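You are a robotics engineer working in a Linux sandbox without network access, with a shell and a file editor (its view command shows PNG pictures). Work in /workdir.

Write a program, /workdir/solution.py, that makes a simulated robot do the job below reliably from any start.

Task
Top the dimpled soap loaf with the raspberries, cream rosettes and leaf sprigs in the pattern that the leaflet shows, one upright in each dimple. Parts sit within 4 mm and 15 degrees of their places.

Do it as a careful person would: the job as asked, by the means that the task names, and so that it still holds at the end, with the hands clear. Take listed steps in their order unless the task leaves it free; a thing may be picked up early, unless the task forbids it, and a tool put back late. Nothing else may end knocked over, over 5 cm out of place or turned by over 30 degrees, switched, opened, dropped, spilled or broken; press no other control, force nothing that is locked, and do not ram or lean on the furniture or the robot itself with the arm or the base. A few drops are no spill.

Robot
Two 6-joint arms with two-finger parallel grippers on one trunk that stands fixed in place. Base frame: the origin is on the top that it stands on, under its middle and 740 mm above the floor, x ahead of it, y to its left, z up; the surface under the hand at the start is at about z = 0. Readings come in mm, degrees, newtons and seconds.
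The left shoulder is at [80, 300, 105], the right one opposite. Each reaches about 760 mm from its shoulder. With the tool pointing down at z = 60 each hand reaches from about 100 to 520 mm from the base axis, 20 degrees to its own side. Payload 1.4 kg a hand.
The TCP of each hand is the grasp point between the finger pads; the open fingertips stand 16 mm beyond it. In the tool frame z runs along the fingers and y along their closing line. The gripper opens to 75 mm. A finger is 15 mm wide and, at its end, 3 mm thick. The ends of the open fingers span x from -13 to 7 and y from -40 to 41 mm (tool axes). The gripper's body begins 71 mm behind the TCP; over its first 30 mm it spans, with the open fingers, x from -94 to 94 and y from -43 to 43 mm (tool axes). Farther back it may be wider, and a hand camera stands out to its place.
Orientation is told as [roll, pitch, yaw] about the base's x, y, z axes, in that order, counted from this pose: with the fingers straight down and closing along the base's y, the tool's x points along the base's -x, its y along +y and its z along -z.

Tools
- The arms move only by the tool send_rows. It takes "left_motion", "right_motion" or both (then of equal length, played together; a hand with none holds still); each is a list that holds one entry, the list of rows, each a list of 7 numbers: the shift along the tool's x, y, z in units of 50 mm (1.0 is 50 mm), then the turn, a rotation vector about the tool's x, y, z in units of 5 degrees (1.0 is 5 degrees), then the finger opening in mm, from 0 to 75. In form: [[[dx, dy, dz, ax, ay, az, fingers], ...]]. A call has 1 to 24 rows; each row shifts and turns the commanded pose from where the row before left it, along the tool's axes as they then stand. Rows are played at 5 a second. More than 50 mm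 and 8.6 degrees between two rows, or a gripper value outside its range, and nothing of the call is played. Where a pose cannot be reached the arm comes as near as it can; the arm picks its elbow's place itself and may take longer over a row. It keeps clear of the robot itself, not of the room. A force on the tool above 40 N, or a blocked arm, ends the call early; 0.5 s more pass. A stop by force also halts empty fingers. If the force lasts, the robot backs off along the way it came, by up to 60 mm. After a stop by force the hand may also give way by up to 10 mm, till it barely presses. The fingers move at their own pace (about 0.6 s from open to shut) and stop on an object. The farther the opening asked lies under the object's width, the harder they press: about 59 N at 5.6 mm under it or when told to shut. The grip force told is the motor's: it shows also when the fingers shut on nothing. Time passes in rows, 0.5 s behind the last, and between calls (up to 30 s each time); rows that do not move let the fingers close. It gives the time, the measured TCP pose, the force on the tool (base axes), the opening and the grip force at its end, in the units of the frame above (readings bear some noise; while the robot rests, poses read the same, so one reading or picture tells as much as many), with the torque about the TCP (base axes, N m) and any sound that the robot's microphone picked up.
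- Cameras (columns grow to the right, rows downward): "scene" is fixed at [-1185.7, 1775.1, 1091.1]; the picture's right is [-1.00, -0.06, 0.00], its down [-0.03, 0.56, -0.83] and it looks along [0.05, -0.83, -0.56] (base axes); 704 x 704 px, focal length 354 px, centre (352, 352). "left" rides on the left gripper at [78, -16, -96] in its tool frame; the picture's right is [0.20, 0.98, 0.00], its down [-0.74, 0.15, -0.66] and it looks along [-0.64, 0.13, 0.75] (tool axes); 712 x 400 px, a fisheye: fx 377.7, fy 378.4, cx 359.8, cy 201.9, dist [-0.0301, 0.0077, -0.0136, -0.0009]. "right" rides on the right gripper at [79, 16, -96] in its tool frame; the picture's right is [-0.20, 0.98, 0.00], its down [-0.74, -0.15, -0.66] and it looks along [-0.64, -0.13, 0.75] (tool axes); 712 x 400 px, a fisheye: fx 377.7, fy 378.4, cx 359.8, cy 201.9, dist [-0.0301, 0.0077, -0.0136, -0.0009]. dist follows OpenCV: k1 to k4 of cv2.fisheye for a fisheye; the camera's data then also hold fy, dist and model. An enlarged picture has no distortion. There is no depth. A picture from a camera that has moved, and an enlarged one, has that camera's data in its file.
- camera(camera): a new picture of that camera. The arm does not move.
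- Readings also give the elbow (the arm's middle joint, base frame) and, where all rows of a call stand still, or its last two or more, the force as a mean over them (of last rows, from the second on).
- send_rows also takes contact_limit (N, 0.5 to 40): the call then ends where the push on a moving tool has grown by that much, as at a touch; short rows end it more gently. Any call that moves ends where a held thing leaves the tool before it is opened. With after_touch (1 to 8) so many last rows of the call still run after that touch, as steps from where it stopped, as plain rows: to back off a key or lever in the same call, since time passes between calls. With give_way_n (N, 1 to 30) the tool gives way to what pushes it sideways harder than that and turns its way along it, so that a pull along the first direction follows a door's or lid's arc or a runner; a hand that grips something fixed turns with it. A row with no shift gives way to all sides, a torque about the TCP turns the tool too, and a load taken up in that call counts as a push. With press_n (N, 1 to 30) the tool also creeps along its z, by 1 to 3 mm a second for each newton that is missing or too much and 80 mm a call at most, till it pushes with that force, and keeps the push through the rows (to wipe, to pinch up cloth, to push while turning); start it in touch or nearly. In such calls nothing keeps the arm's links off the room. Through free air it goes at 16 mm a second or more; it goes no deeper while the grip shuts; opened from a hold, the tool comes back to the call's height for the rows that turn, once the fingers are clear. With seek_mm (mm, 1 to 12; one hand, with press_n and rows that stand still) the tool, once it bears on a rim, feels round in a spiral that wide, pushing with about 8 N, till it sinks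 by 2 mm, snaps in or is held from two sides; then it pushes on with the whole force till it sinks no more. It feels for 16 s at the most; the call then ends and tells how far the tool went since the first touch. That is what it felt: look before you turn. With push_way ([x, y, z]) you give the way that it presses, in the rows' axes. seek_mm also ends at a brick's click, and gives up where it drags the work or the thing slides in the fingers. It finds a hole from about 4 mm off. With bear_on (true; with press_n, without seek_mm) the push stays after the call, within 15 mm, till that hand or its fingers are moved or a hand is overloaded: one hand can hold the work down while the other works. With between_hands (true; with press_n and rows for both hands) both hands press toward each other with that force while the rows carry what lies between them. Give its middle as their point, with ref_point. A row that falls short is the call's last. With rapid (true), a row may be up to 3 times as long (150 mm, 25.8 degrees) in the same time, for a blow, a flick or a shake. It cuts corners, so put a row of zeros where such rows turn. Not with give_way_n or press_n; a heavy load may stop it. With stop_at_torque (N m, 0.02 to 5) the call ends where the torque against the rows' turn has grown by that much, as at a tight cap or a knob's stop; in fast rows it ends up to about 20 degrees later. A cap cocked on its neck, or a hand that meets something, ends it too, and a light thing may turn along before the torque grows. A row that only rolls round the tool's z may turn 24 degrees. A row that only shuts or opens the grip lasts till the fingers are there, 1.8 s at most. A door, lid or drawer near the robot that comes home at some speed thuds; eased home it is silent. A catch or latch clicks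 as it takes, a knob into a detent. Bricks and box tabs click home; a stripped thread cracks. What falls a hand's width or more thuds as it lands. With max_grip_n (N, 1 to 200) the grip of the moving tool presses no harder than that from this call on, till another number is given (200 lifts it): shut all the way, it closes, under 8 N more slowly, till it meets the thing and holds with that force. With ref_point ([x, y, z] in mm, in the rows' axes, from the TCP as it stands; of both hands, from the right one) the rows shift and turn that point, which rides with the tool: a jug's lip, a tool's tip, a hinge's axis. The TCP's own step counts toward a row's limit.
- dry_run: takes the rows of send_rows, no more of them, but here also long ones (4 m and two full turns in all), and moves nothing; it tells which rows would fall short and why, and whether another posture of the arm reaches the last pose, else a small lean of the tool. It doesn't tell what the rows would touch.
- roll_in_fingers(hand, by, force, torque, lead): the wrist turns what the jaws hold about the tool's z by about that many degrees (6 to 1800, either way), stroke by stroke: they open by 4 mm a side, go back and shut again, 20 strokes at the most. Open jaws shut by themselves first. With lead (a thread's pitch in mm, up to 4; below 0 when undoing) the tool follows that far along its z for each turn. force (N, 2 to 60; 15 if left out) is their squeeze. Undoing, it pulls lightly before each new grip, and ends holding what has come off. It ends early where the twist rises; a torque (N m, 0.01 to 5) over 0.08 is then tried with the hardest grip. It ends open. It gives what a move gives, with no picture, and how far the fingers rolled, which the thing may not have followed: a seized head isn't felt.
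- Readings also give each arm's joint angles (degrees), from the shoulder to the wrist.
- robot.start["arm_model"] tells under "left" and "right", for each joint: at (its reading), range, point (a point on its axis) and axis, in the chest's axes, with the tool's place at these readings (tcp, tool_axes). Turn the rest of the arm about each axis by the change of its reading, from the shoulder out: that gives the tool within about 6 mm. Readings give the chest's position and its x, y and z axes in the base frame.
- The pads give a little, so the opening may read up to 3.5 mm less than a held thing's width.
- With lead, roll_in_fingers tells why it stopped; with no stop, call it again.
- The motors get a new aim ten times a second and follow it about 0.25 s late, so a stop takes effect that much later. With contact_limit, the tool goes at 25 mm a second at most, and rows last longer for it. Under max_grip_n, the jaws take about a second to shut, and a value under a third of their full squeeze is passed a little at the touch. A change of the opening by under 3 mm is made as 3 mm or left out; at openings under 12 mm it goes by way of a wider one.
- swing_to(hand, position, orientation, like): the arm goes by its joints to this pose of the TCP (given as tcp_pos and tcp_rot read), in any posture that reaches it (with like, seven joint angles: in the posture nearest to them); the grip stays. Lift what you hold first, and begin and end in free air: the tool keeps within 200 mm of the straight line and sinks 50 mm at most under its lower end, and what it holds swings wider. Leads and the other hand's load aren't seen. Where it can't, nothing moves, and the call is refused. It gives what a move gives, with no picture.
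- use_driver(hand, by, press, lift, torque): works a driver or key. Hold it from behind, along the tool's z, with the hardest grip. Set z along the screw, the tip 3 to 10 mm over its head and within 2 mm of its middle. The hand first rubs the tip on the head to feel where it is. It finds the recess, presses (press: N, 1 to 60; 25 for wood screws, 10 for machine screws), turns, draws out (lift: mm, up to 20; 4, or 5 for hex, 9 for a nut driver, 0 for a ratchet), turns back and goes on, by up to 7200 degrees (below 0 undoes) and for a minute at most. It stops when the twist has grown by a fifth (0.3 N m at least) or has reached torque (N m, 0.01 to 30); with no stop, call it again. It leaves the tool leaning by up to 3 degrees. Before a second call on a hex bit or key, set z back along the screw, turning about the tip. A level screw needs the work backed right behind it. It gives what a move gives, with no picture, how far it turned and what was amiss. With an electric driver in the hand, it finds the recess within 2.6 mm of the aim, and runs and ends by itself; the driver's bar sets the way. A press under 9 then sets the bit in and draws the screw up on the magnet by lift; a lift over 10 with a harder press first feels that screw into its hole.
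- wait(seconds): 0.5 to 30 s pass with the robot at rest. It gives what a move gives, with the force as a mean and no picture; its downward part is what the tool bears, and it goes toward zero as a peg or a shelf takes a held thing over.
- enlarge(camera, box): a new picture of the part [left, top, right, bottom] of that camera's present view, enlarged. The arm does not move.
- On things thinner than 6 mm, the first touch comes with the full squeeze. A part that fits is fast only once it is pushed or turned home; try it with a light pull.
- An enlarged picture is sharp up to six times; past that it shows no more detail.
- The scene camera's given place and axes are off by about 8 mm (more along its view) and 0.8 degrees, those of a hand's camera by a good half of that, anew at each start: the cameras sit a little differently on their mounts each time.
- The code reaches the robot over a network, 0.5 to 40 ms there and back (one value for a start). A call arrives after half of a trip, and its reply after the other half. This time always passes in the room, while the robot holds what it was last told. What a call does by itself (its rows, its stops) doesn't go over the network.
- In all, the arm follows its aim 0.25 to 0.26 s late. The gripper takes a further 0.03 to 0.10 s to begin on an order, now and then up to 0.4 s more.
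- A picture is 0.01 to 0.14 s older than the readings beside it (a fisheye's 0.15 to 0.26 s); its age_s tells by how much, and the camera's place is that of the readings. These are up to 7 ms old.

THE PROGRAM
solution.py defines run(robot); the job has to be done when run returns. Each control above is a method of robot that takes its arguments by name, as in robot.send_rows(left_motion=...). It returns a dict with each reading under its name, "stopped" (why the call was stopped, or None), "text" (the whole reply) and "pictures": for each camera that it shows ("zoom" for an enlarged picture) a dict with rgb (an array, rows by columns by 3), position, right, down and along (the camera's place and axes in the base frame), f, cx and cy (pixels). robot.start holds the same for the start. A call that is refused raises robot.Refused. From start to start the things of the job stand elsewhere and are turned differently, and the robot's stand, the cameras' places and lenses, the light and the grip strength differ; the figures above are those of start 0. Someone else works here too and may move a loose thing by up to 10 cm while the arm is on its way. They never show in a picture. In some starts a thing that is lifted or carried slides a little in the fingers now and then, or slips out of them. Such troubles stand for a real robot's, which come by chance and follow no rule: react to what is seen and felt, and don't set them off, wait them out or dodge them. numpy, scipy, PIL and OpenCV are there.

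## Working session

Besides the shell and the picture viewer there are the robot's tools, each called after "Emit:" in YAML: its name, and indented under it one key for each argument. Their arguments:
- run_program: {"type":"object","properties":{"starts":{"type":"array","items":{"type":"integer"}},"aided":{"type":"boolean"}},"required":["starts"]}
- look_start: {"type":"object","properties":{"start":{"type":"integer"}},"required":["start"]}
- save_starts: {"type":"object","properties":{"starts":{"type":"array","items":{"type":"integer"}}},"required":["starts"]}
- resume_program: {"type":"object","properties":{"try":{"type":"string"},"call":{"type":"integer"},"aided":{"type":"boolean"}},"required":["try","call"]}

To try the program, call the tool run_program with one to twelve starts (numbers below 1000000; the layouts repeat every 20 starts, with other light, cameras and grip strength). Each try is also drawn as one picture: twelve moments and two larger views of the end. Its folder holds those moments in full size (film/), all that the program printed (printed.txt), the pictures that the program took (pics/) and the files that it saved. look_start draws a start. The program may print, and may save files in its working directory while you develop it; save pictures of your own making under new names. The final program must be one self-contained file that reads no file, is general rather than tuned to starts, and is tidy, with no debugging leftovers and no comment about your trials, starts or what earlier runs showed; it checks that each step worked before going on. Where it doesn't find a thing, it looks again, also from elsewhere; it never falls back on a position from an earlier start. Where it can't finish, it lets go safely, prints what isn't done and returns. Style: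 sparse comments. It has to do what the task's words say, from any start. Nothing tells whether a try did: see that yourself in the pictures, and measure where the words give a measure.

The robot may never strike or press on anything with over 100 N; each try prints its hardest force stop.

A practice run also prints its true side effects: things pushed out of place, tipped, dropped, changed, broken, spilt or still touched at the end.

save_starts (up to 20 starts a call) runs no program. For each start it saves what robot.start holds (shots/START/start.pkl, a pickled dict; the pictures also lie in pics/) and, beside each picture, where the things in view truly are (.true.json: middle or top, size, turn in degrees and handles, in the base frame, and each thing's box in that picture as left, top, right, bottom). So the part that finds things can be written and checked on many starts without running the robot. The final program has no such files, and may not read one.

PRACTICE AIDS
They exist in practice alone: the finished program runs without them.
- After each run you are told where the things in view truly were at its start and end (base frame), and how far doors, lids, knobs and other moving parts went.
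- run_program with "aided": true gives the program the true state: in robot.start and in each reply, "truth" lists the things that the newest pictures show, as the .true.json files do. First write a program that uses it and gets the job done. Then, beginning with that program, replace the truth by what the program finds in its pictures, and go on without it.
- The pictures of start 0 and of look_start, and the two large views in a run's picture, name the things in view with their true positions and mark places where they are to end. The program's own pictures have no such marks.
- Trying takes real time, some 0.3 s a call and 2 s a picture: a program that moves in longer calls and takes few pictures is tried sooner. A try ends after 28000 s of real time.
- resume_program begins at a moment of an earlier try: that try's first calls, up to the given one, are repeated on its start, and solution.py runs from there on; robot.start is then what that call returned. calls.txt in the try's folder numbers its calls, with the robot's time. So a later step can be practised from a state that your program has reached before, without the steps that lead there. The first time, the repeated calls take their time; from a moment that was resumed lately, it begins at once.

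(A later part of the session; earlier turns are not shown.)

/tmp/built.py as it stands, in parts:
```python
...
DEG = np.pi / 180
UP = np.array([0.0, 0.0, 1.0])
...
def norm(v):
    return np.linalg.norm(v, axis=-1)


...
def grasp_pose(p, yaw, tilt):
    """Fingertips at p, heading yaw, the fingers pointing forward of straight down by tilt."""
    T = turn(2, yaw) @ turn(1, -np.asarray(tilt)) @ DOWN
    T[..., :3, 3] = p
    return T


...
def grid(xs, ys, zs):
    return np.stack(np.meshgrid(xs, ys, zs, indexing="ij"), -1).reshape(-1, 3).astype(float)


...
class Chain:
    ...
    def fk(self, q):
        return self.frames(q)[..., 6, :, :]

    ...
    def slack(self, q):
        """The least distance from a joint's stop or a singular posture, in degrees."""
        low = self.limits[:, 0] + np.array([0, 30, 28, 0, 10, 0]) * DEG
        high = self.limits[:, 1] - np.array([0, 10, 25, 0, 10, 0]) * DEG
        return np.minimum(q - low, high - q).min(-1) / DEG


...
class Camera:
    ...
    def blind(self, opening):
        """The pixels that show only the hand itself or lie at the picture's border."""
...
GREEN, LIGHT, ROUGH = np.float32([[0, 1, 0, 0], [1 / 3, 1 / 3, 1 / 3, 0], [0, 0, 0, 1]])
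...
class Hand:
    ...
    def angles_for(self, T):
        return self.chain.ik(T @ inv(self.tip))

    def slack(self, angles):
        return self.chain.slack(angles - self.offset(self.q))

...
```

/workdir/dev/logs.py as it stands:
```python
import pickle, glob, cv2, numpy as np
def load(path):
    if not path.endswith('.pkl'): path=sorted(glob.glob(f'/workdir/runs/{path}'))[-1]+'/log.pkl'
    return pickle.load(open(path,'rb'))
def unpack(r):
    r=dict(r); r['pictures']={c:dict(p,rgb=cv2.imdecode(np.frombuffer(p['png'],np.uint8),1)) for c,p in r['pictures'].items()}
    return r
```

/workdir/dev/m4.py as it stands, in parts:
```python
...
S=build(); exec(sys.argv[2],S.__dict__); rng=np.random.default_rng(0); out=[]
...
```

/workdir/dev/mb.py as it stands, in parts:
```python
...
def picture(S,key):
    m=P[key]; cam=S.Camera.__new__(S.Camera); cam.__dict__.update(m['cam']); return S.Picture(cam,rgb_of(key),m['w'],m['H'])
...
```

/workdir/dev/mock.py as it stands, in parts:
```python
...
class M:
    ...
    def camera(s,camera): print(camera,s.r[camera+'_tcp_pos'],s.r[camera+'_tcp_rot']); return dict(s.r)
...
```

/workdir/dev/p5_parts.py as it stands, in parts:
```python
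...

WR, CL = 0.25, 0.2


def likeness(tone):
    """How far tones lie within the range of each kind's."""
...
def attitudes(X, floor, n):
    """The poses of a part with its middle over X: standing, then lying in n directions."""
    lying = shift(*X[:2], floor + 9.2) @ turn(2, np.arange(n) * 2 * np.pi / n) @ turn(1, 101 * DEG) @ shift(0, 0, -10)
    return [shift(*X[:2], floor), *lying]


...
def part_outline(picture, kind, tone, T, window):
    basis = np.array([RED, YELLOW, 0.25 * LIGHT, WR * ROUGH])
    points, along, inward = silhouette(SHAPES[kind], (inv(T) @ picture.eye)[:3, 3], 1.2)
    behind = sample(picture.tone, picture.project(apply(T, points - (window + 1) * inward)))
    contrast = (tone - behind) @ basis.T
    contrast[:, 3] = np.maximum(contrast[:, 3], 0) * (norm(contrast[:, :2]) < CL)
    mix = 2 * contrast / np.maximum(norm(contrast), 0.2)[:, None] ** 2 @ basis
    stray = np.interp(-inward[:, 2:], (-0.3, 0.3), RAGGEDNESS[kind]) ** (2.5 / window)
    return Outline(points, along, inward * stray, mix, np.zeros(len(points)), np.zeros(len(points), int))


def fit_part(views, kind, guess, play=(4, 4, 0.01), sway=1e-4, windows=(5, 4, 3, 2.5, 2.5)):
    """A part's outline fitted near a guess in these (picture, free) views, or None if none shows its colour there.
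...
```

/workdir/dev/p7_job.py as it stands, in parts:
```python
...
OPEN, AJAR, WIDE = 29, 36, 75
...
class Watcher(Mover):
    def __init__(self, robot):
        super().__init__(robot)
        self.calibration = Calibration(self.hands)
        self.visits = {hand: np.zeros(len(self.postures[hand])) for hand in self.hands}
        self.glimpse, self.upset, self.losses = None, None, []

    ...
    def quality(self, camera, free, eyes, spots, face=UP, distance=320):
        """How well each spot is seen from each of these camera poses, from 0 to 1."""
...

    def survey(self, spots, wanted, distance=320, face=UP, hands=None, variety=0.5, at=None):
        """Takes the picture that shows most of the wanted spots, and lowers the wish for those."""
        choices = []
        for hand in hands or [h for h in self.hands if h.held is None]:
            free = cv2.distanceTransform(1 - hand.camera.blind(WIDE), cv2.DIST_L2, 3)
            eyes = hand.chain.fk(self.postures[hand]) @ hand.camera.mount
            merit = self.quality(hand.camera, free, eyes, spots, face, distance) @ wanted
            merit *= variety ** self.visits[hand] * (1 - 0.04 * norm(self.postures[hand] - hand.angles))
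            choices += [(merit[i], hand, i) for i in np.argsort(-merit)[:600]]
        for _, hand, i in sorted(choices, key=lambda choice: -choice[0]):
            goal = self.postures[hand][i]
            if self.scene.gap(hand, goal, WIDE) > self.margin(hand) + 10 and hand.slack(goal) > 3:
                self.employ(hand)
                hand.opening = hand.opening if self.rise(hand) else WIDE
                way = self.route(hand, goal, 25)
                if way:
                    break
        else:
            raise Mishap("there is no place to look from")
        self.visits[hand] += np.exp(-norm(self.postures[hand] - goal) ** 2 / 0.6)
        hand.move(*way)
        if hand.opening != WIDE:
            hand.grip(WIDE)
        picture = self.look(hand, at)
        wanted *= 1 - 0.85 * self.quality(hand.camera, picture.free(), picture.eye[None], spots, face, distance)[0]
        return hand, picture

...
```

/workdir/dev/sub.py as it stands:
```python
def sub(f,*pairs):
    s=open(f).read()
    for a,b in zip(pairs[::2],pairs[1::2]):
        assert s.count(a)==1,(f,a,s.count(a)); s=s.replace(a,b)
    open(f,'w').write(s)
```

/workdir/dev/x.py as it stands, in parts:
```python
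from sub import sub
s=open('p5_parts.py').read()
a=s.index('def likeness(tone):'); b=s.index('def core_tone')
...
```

```bash
cd /workdir/dev; for f in lib.py mb.py m0.py m4.py m5.py k3.py k4.py k1.py sub.py; do echo "#### $f"; cat $f; done; ls /tmp/m0.pkl /tmp/mp | head -3; ls ../runs | tail -30 | tr '\n' ' '
```

```text
#### lib.py
from logs import *
from data import build, start_pose
import copy, os
np.set_printoptions(precision=1,suppress=True,linewidth=190,floatmode='fixed',sign=' ')
def looks(S, path):
    """every picture of a run as a dict with a lazily built Picture"""
    L=load(path+'/log.pkl'); start=unpack(L[0][2]); n=0; out=[]; known={}
    cams={s:S.Camera(start['pictures'][s],start_pose(S,start,s)) for s in('left','right')}
    for i,(t,kw,r) in enumerate(L):
        if t not in('note','start'): n+=1
        if t in('camera','start'):
            for x in r.get('truth') or []:
                if x['size'][0]>60: known[x['name']]=x
        if t=='note' and kw=='look':
            d=dict(r,n=n,i=i,reply=L[i-1][2],truth=L[i-1][2].get('truth'),known=dict(known),run=os.path.basename(path),start=start,after=[])
            def pic(d=d):
                c=copy.copy(cams[d['side']]); c.mount=d['mount']; c.cast=d['cast']
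                d['rgb']=unpack(d['reply'])['pictures'][d['side']]['rgb']
                return S.Picture(c,d['rgb'],d['w'],d['pose'])
            d['pic']=pic; out.append(d)
        elif t=='note' and out: out[-1]['after'].append((kw,r))
    for d in out:
        for k,v in known.items(): d['known'].setdefault(k,v)
    return out
def runs(*pats): return [p for pat in pats for p in sorted(glob.glob('/workdir/runs/'+pat))]
def draw(rgb,pic,X,col=(0,255,255)):
    for u in pic.project(X): cv2.circle(rgb,tuple(np.round(u*16).astype(int)),8,col,-1,cv2.LINE_AA,4)
#### mb.py
from lib import *
import pickle,functools
G,P=pickle.load(open('/tmp/m0.pkl','rb'))
def rgb_of(key): return cv2.imread('/tmp/mp/%s_%d.png'%key)
def picture(S,key):
    m=P[key]; cam=S.Camera.__new__(S.Camera); cam.__dict__.update(m['cam']); return S.Picture(cam,rgb_of(key),m['w'],m['H'])
def floor_of(S,k,v):
    if k[4]!='loaf': return 0. if k[4]=='table' else 4.
    off=S.norm((S.apply(S.inv(P[v['key']]['scene']['loaf']),v['c'])-S.DIMPLES)[:,:2]).min(); return np.interp(off,(2,7),(73,77))
def view(S,p,v):
    eye=p.eye[:3,3]; return p,p.free([S.Part(k,S.shift(*q-10*S.UP)).body() for k,q in v['others'] if S.norm(q-eye)<S.norm(v['c']-eye)])
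#### m0.py
"""benchmark of views of parts with truth -> /tmp/m0.pkl; pictures go to /tmp/mp"""
from lib import *
import sys,pickle,collections
S=build(); KIND={'rasp':0,'crea':1,'leaf':2}; G=collections.defaultdict(list); os.makedirs('/tmp/mp',exist_ok=True); P={}
for path in runs(*sys.argv[1:]):
    for j,d in enumerate(looks(S,path)):
        r=[r for k,r in d['after'] if k=='looked']
        if not r or not d['truth'] or r[0]['scene']['card'] is None: continue
        H=r[0]['hand']; sc=r[0]['scene']; eye=(H@d['mount'])[:3,3]; Ws=[]; floors={}
        for name,E,step in (('dimpled soap loaf',sc['loaf'],np.pi),('raspberry tray',sc['trays'][0],np.pi/2),('rosette tray',sc['trays'][1],np.pi/2)):
            if E is not None and name in d['known']:
                x=d['known'][name]; ty=x['yaw']*S.DEG; ty+=step*np.round((S.stand_of(E)[2]-ty)/step); Ws.append((np.array(x['centre']),E@S.inv(S.flat((*x['centre'][:2],ty)))))
        def est(c):
            c=np.array(c); w=np.array([1/(20+S.norm(c-o))**3 for o,W in Ws]); w[0]*=1+1e3*(c[2]>60); return w@[S.apply(W,c) for o,W in Ws]/w.sum()
        things=[y for y in d['truth'] if y['name'][:4] in KIND and y['size'][0]<40]
        others=[(KIND[o['name'][:4]],est(o['centre'])) for o in things]
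        others+=[(k,c) for k,c in [(k,S.apply(sc['loaf'],S.DIMPLES[i]+6*S.UP)) for i,k in sc['topped'].items()]+[(k,S.apply(T,10*S.UP)) for k,T in sc['loose']] if k==2 and all(S.norm(c-o)>15 for _,o in others)]
        p=None
        for y,(kind,c) in zip(things,others):
            if S.norm(c-eye)>300 or (d['held'] is not None and S.norm(c-H[:3,3])<25) or S.unit(eye-c)[2]<0.5 or c[2]>95 or 20<c[2]<70: continue
            under=lambda T,half: T is not None and np.all(np.abs(S.apply(S.inv(T),c)[:2])<half)
            floor='loaf' if c[2]>60 else 'white' if under(sc['trays'][0],(85,85)) else 'blue' if under(sc['trays'][1],(85,105)) else 'table'
            if p is None: p=d['pic'](); p.put(H); free=p.free(); tall=p.free([S.apply(sc['loaf'],S.grid((-167,167),(-55,55),(0,82)))])
            if S.sample(free,p.project(c+12*S.circle(12))).min()<3: continue
            if floor!='loaf':
                line=c+np.linspace(0,1,60)[:,None]*(eye-c)
                if S.box_gap(S.apply(S.inv(sc['loaf']),line[3:]),S.OUTER,90).min()<11: continue
            key=d['run'],d['n']
            G[d['run'],kind,tuple(y['centre']),y['tilt'],floor].append(dict(key=key,c=c,dist=S.norm(c-eye),angle=np.degrees(np.arccos(S.unit(eye-c)[2])),where=d['where'],others=[o for o in others if 5<S.norm(o[1]-c)<70]))
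            if key not in P:
                P[key]=dict(cam=p.camera.__dict__,w=d['w'],H=H,scene=sc,shows=r[0]['shows']); open('/tmp/mp/%s_%d.png'%key,'wb').write(d['reply']['pictures'][d['side']]['png'])
pickle.dump((dict(G),P),open('/tmp/m0.pkl','wb'))
print(sorted(collections.Counter((k[4],'RWL'[k[1]],'lie' if k[3]>40 else 'perch' if k[3]>8 else 'up') for k,V in G.items() if sum(v['dist']<240 for v in V)>1).items()))
#### m4.py
"""per-view hypothesis scores: m4.py OUT 'setup code' [part]"""
from mb import *
import sys,collections
S=build(); exec(sys.argv[2],S.__dict__); rng=np.random.default_rng(0); out=[]
stray=lambda k:k[4]=='table' or k[3]>40 or (k[4]=='white')!=(k[1]==0) and k[4]!='loaf' or (k[4]=='loaf' and k[2][2]>(85,86,88)[k[1]])
sel=[k for k in sorted(G) if (k[3]>40 or k[3]<5) and (stray(k) or rng.random()<0.12) and eval(os.environ.get('F','1'))]
for k in sel:
    V=[v for v in G[k] if v['dist']<235 and v['angle']<52]; V=[V[i] for i in np.random.default_rng(1).permutation(len(V))[:4]]
    if len(V)<2: continue
    rows=[]
    for v in V:
        p=picture(S,v['key']); vw=view(S,p,v); fl=floor_of(S,k,v); X=v['c']+np.r_[rng.normal(0,1.5,2),0]
        f=S.fit_part([vw],k[1],S.shift(*X[:2],fl),(6,6,0.01),1e-4,(8,6,4))
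        if f is not None: X=S.apply(f.T,10*S.UP)
        F=[S.fit_part([vw],k[1],T) for T in S.attitudes(X,fl,12)]
        rows.append([(0,0,np.nan,np.nan,0) if f is None else (f.score(),f.share(),*(S.apply(f.T,10*S.UP)-v['c'])[:2],np.arctan2(f.T[1,2],f.T[0,2])) for f in F])
    out.append((k,V,np.array(rows)))
pickle.dump(out,open(sys.argv[1],'wb'))
#### m5.py
import pickle,sys,collections,numpy as np
np.set_printoptions(precision=2,suppress=True,linewidth=200,floatmode='fixed',sign=' ')
for f in sys.argv[1:]:
    D=pickle.load(open(f,'rb')); R=collections.defaultdict(list); print(f)
    for k,V,A in D:
        s=A[:,:,0].mean(0); R['RWL'[k[1]],k[4] if k[1]==1 or k[4]=='loaf' else 'low','lie' if k[3]>40 else 'up'].append((s[0]-s[1:].max(),s.max(),A[:,s.argmax(),1].mean()))
    for k in sorted(R):
        A=np.array(R[k]); m=A[:,0]*(1 if k[2]=='up' else -1); print('  %-22s %2d wrong %2d'%(k,len(A),(m<0).sum()),'margin',np.percentile(m,[0,10,50]),'score',np.percentile(A[:,1],[0,50]),'share',np.percentile(A[:,2],[0,50]))
#### k3.py
"""logged inspection results against truth"""
from lib import *
import sys
S=build(); KIND={'rasp':0,'crea':1,'leaf':2}
for path in runs(*sys.argv[1:]):
    L=load(path+'/log.pkl'); n=0; recent=[]; rows={}
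    for t,kw,r in L:
        if t not in('note','start'): n+=1
        if t=='camera': recent=(recent+[r.get('truth') or []])[-14:]
        if t!='note': continue
        if kw=='part': fit=r
        if kw=='seated':
            c=S.apply(r['loaf'],S.DIMPLES[r['dimple']]+6*S.UP); T=fit['T']
            P=[y for tr in recent[::-1] for y in tr if y['size'][0]<40 and KIND.get(y['name'][:4])==r['kind'] and S.norm(np.array(y['centre'])-c)<25]
            if T is not None:
                o=S.apply(T,10*S.UP)-c; tl=np.degrees(np.arccos(T[2,2]))
                rows.setdefault((n,r['n']),[]).append('%s%d:z%.1f,xy%.1f,t%.0f,s%.0f%s%s'%('RWL'[r['kind']],r['dimple'],o[2],S.norm(o[:2]),tl,100*fit['share'],'' if r['ok'] else '!','[%d]'%P[0]['tilt'] if P and P[0]['tilt']>2 else ''))
    for k,v in rows.items(): print(path[-7:],k,' '.join(sorted(v)))
#### k4.py
"""a job in the state that was logged at a picture"""
from lib import *
def state(S,d,job=None,after=True):
    class R: pass
    R.start=d['start']; job=job or S.Job(R); sc=job.scene
    r=[r for k,r in d['after'] if k=='looked'][0]; s=r['scene']
    for m,T in zip([sc.loaf,sc.card]+sc.trays,[s['loaf'],s['card']]+s['trays']): m.T,m.lost=T,T is None
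    sc.pattern=s['pattern']; sc.topped=set(s['topped']); sc.loose=[S.Part(k,T.copy()) for k,T in s['loose']]
    for h,(side,a) in zip(job.hands,d['others']):
        h.q=a-h.offset(a); h.sightings=20; h.held=None
    hand=job.hands[d['side']=='right']; hand.camera.mount=d['mount']; hand.camera.cast=d['cast']; hand.opening=d['w']
    p=d['pic'](); p.put(r['hand']); p.shows=[dict(loaf=sc.loaf,tray0=sc.trays[0],tray1=sc.trays[1])[n] for n in r['shows']]
    return job,hand,p
if __name__=='__main__':
    import sys
    S=build(); job=None
    for d in looks(S,runs(sys.argv[1])[0]):
        if int(sys.argv[2])<=d['n']<=int(sys.argv[3]):
            job,hand,p=state(S,d,job); sc=job.scene; job.upset=np.zeros(3)
            robot=sc.robot_bodies(hand); others=[q.body() for q in sc.parts() if q.on_loaf]
            print(d['n'],job.missing(),[(k,X.round()) for k,X in S.spot_parts(p,p.free(robot+others),S.SOAP_Z) if sc.loaf.under(X)])
            n=len(sc.loose); job.note_parts(hand,p); print('   ',[(q.kind,q.middle) for q in sc.loose[n:]])
#### k1.py
"""story of a run: picks of suspects, examinations vs truth, inspections: k1.py RUN [from to]"""
import sys; from logs import *; from data import build
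S=build(); KIND={'rasp':0,'crea':1,'leaf':2}
def f(v): return '('+' '.join('%.0f'%x for x in np.ravel(v))+')'
def att(T): return '%s t%.0f y%.0f'%(f(S.apply(T,10*S.UP)),np.degrees(np.arccos(T[2,2])),np.degrees(np.arctan2(T[1,2],T[0,2])))
L=load(sys.argv[1]); lo,hi=(map(int,sys.argv[2:4]) if len(sys.argv)>3 else (0,1e9)); n=0; first=np.eye(4); truth=[]; recent=[]; lastfit=None; npic=0
def near(kind,c):
    for tr in recent[::-1]:
        P=[y for y in tr if y['size'][0]<40 and KIND.get(y['name'][:4])==kind and S.norm(np.array(y['centre'])-c)<25]
        if P: y=min(P,key=lambda y:S.norm(np.array(y['centre'])-c)); return 'true %s t%d'%(f(y['centre']),y['tilt'])
    return 'true -'
for t,kw,r in L:
    if t not in('note','start'): n+=1
    if t=='camera': recent=(recent+[r.get('truth') or []])[-3:]; npic+=1
    if t!='note' or not lo<=n<=hi: continue
    if kw=='examine': npic=0; first=r['T']
    if kw=='examined': print(n,' examined','RWL'[r['kind']],f(S.apply(first,10*S.UP)),'->',att(r['T']),'kept' if r['kept'] else 'GONE',npic,near(r['kind'],S.apply(r['T'],10*S.UP)))
    if kw=='forgot' and 'examine' not in r['where'].split('<'): print(n,' forgot','RWL'[r['kind']],att(r['T']),near(r['kind'],S.apply(r['T'],10*S.UP)))
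    if kw=='pick' and (len(sys.argv)>4 or r['T'][2,2]<0.9 or r['T'][2,3]>60 or r['T'][2,3]<2): print(n,'pick',r['side'][0],'RWL'[r['kind']],att(r['T']),'tilt %.0f'%np.degrees(np.arcsin(-r['grasp'][2,0])))
    if kw=='carried' and (len(sys.argv)>4 or not isinstance(r['goal'],int)): print(n,'  to',r['goal'] if isinstance(r['goal'],int) else f(r['site'][:3,3]))
    if kw=='part': lastfit=r
    if kw=='seated' and not r['ok']:
        c=S.apply(r['loaf'],S.DIMPLES[r['dimple']]+6*S.UP); T=lastfit['T']
        print(n,' unseated',r['dimple'],'RWL'[r['kind']],r['n'],T is not None and '%s share %.2f'%(np.round(S.apply(T,10*S.UP)-c,1),lastfit['share'])+' t%.0f'%np.degrees(np.arccos(T[2,2])),near(r['kind'],c))
    if kw=='print':
        extra=' share %.2f %s'%(lastfit['share'] or 0,near(lastfit['kind'],S.apply(lastfit['guess'],10*S.UP))) if 'as expected' in r['text'] else ''
        print(n,'>>',r['text'][:70]+extra)
#### sub.py
def sub(f,*pairs):
    s=open(f).read()
    for a,b in zip(pairs[::2],pairs[1::2]):
        assert s.count(a)==1,(f,a,s.count(a)); s=s.replace(a,b)
    open(f,'w').write(s)
/tmp/m0.pkl

/tmp/mp:
013_start14 013_start15 013_start17 013_start2 013_start5 013_start6 013_start7 013_start8 013_start9 014_start0 014_start1 014_start10 014_start13 014_start14 014_start16 014_start18 014_start19 014_start3 014_start4 014_start7 014_start9 015_start0 015_start12 015_start15 015_start3 015_start5 015_start7 016_start0 016_start3 016_start8 
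```

```bash
cd /workdir/dev; cp p5_parts.py old/p5_parts_016.py; cp p7_job.py old/p7_job_016.py; cp p8_plan.py old/p8_plan_016.py; cp p9_job.py old/p9_job_016.py; cp p6_hand.py old/p6_hand_016.py
python3 - <<'E'
from sub import sub
sub('p5_parts.py','''WR, CL = 0.25, 0.2


''','','WR * ROUGH','0.25 * ROUGH','(norm(contrast[:, :2]) < CL)','(norm(contrast[:, :2]) < 0.2)')
sub('m4.py','F=[S.fit_part([vw],k[1],T) for T in S.attitudes(X,fl,12)]','F=[S.fit_part([vw],k[1],T,getattr(S,"PLAY",(4,4,0.01))) for T in S.attitudes(X,fl,12)]')
E
(time python3 m4.py /tmp/z3.pkl 'PLAY=(4,4,3)') 2>&1 | grep real & (time python3 m4.py /tmp/z0.pkl 'pass') 2>&1 | grep real; wait; python3 m5.py /tmp/z0.pkl /tmp/z3.pkl
```

```text
real	1m50.868s
real	1m51.185s
/tmp/z0.pkl
  ('L', 'loaf', 'lie')    7 wrong  0 margin [ 0.03  0.04  0.13] score [ 0.51  0.54] share [ 0.70  0.78]
  ('L', 'loaf', 'up')     3 wrong  0 margin [ 0.10  0.10  0.11] score [ 0.61  0.64] share [ 0.90  0.93]
  ('L', 'low', 'lie')     6 wrong  0 margin [ 0.14  0.21  0.30] score [ 0.42  0.63] share [ 0.60  0.90]
  ('L', 'low', 'up')     12 wrong  0 margin [ 0.06  0.09  0.13] score [ 0.53  0.72] share [ 0.77  0.95]
  ('R', 'loaf', 'lie')    2 wrong  0 margin [ 0.10  0.10  0.10] score [ 0.56  0.64] share [ 0.92  0.94]
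  ('R', 'loaf', 'up')    19 wrong 11 margin [-0.06 -0.04 -0.01] score [ 0.55  0.68] share [ 0.84  0.94]
  ('R', 'low', 'lie')    16 wrong  1 margin [-0.01  0.03  0.10] score [ 0.62  0.73] share [ 0.87  0.98]
  ('R', 'low', 'up')     28 wrong  5 margin [-0.11 -0.03  0.06] score [ 0.58  0.77] share [ 0.82  0.99]
  ('W', 'blue', 'lie')    2 wrong  0 margin [ 0.24  0.25  0.28] score [ 0.68  0.69] share [ 0.97  0.98]
  ('W', 'blue', 'up')     6 wrong  1 margin [-0.08 -0.03  0.03] score [ 0.60  0.64] share [ 0.93  0.94]
  ('W', 'loaf', 'lie')   15 wrong  0 margin [ 0.05  0.07  0.13] score [ 0.52  0.62] share [ 0.82  0.90]
  ('W', 'loaf', 'up')    16 wrong  1 margin [-0.01  0.03  0.06] score [ 0.51  0.62] share [ 0.82  0.95]
  ('W', 'table', 'lie')  18 wrong  0 margin [ 0.01  0.07  0.11] score [ 0.56  0.61] share [ 0.78  0.87]
  ('W', 'table', 'up')    8 wrong  1 margin [-0.06 -0.01  0.06] score [ 0.60  0.66] share [ 0.82  0.91]
  ('W', 'white', 'lie')   3 wrong  0 margin [ 0.05  0.06  0.06] score [ 0.54  0.57] share [ 0.87  0.89]
  ('W', 'white', 'up')    5 wrong  1 margin [-0.06 -0.02  0.05] score [ 0.49  0.64] share [ 0.82  0.92]
/tmp/z3.pkl
  ('L', 'loaf', 'lie')    7 wrong  0 margin [ 0.07  0.07  0.12] score [ 0.54  0.57] share [ 0.76  0.79]
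  ('L', 'loaf', 'up')     3 wrong  0 margin [ 0.10  0.10  0.10] score [ 0.62  0.66] share [ 0.92  0.92]
  ('L', 'low', 'lie')     6 wrong  0 margin [ 0.15  0.21  0.31] score [ 0.43  0.63] share [ 0.61  0.90]
  ('L', 'low', 'up')     12 wrong  0 margin [ 0.06  0.08  0.12] score [ 0.53  0.72] share [ 0.77  0.95]
  ('R', 'loaf', 'lie')    2 wrong  0 margin [ 0.07  0.08  0.10] score [ 0.56  0.65] share [ 0.96  0.96]
  ('R', 'loaf', 'up')    19 wrong  2 margin [-0.01  0.00  0.07] score [ 0.57  0.76] share [ 0.84  0.98]
  ('R', 'low', 'lie')    16 wrong  0 margin [ 0.03  0.04  0.11] score [ 0.65  0.74] share [ 0.88  0.99]
  ('R', 'low', 'up')     28 wrong  0 margin [ 0.01  0.01  0.07] score [ 0.59  0.80] share [ 0.82  1.00]
  ('W', 'blue', 'lie')    2 wrong  0 margin [ 0.25  0.26  0.29] score [ 0.68  0.70] share [ 0.97  0.97]
  ('W', 'blue', 'up')     6 wrong  1 margin [-0.07 -0.02  0.05] score [ 0.60  0.67] share [ 0.92  0.94]
  ('W', 'loaf', 'lie')   15 wrong  0 margin [ 0.05  0.08  0.13] score [ 0.53  0.62] share [ 0.82  0.91]
  ('W', 'loaf', 'up')    16 wrong  0 margin [ 0.00  0.04  0.07] score [ 0.52  0.64] share [ 0.82  0.94]
  ('W', 'table', 'lie')  18 wrong  0 margin [ 0.02  0.07  0.11] score [ 0.58  0.62] share [ 0.83  0.89]
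  ('W', 'table', 'up')    8 wrong  1 margin [-0.07 -0.01  0.06] score [ 0.60  0.66] share [ 0.80  0.91]
  ('W', 'white', 'lie')   3 wrong  0 margin [ 0.06  0.06  0.08] score [ 0.55  0.59] share [ 0.88  0.88]
  ('W', 'white', 'up')    5 wrong  1 margin [-0.06 -0.03  0.05] score [ 0.49  0.65] share [ 0.82  0.92]
```

```bash
cd /workdir/dev; python3 - <<'E'
from sub import sub
sub('p7_job.py',
'''        self.visits = {hand: np.zeros(len(self.postures[hand])) for hand in self.hands}
''','''        self.visited = {hand: np.zeros((0, 6)) for hand in self.hands}
''',
'''    def survey(self, spots, wanted, distance=320, face=UP, hands=None, variety=0.5, at=None):
        """Takes the picture that shows most of the wanted spots, and lowers the wish for those."""
        choices = []
        for hand in hands or [h for h in self.hands if h.held is None]:
            free = cv2.distanceTransform(1 - hand.camera.blind(WIDE), cv2.DIST_L2, 3)
            eyes = hand.chain.fk(self.postures[hand]) @ hand.camera.mount
            merit = self.quality(hand.camera, free, eyes, spots, face, distance) @ wanted
            merit *= variety ** self.visits[hand] * (1 - 0.04 * norm(self.postures[hand] - hand.angles))
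            choices += [(merit[i], hand, i) for i in np.argsort(-merit)[:600]]
        for _, hand, i in sorted(choices, key=lambda choice: -choice[0]):
            goal = self.postures[hand][i]
''','''    def facing(self, hand, X):
        """Postures that have a point near the middle of the picture."""
        out = X - hand.chain.base
        yaw, tilt, z = grid(np.arctan2(out[1], out[0]) + np.arange(-105, 106, 15) * DEG, np.arange(-16, 21, 9) * DEG, (130, 150)).T
        T = grasp_pose(X, yaw, tilt)
        back = T[:, :3, :3] @ (0.25, 0, -1)
        T[:, :3, 3] += back * ((z - X[2]) / back[:, 2])[:, None]
        angles = hand.angles_for(T)
        return angles[hand.slack(angles) > 3]

    def survey(self, spots, wanted, distance=320, face=UP, hands=None, variety=0.5, at=None):
        """Takes the picture that shows most of the wanted spots, and lowers the wish for those.

        A point to look at is brought into the picture's middle where the arms allow.
        """
        choices = []
        for hand in hands or [h for h in self.hands if h.held is None]:
            postures = self.postures[hand] if at is None else np.r_[self.postures[hand], self.facing(hand, at)]
            free = cv2.distanceTransform(1 - hand.camera.blind(WIDE), cv2.DIST_L2, 3)
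            merit = self.quality(hand.camera, free, hand.chain.fk(postures) @ hand.camera.mount, spots, face, distance) @ wanted
            visits = np.exp(-norm(postures[:, None] - self.visited[hand][-20:]) ** 2 / 0.6).sum(1)
            merit *= variety ** visits * (1 - 0.04 * norm(postures - hand.angles))
            merit[len(self.postures[hand]):] *= 4
            choices += [(merit[i], hand, postures[i]) for i in np.argsort(-merit)[:600]]
        for _, hand, goal in sorted(choices, key=lambda choice: -choice[0]):
''',
'''        self.visits[hand] += np.exp(-norm(self.postures[hand] - goal) ** 2 / 0.6)
''','''        self.visited[hand] = np.r_[self.visited[hand], [goal]]
''')
E
cat mock.py | head -80; cat replay.py | head -60
```

```text
import sys,pickle,numpy as np,importlib.util
spec=importlib.util.spec_from_file_location('sol','/workdir/solution.py'); S=importlib.util.module_from_spec(spec); spec.loader.exec_module(S)
class M:
    Refused=Exception
    def __init__(s):
        s.start=pickle.load(open('../shots/0/start.pkl','rb')); s.r=dict(s.start); s.r['stopped']=None
        s.T={h:S.pose(S.Rotation.from_euler('xyz',s.r[h+'_tcp_rot'],degrees=True).as_matrix(),s.r[h+'_tcp_pos'])@S.DOWN for h in('left','right')}
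    def send_rows(s,**k):
        for h in s.T:
            for r in k.get(h+'_motion',[[]])[0]: s.T[h]=s.T[h]@S.twist(np.array(r[:6])*([50]*3+[5*S.DEG]*3))
            s.r[h+'_tcp_pos']=s.T[h][:3,3]; s.r[h+'_tcp_rot']=S.Rotation.from_matrix((s.T[h]@S.DOWN)[:3,:3]).as_euler('xyz',degrees=True)
        return dict(s.r)
    def camera(s,camera): print(camera,s.r[camera+'_tcp_pos'],s.r[camera+'_tcp_rot']); return dict(s.r)
S._run(M())
"""re-runs a try's own program on its recorded replies, up to a call"""
from logs import *
import types, os
np.set_printoptions(precision=1,suppress=True,linewidth=190,floatmode='fixed',sign=' ')
class Stop(BaseException): pass
class Replay:
    class Refused(Exception): pass
    def __init__(s,L,upto): s.calls=[e for e in L if e[0] not in('note','start')]; s.start=unpack(L[0][2]); s.n=0; s.upto=upto
    def __getattr__(s,name):
        def call(**kw):
            if s.n>=min(s.upto,len(s.calls)): raise Stop
            t,k,r=s.calls[s.n]; assert t==name,(s.n,t,name); s.n+=1
            return unpack(r)
        return call
def replay(run,upto,patch=None,src=None):
    path=sorted(glob.glob('/workdir/runs/'+run))[-1]
    src=src or open(path+'/solution.py').read().split('# ---- development only')[0]
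    S=types.ModuleType('S'); S.note=lambda *a,**k:None; S.print=lambda *a,**k:None; exec(compile(src,'sol','exec'),S.__dict__)
    robot=Replay(load(path+'/log.pkl'),upto); job=S.Job(robot); S.Stop=Stop; S.robot=robot
    if patch: patch(S,job)
    try: job.work()
    except Stop: pass
    return S,job
```

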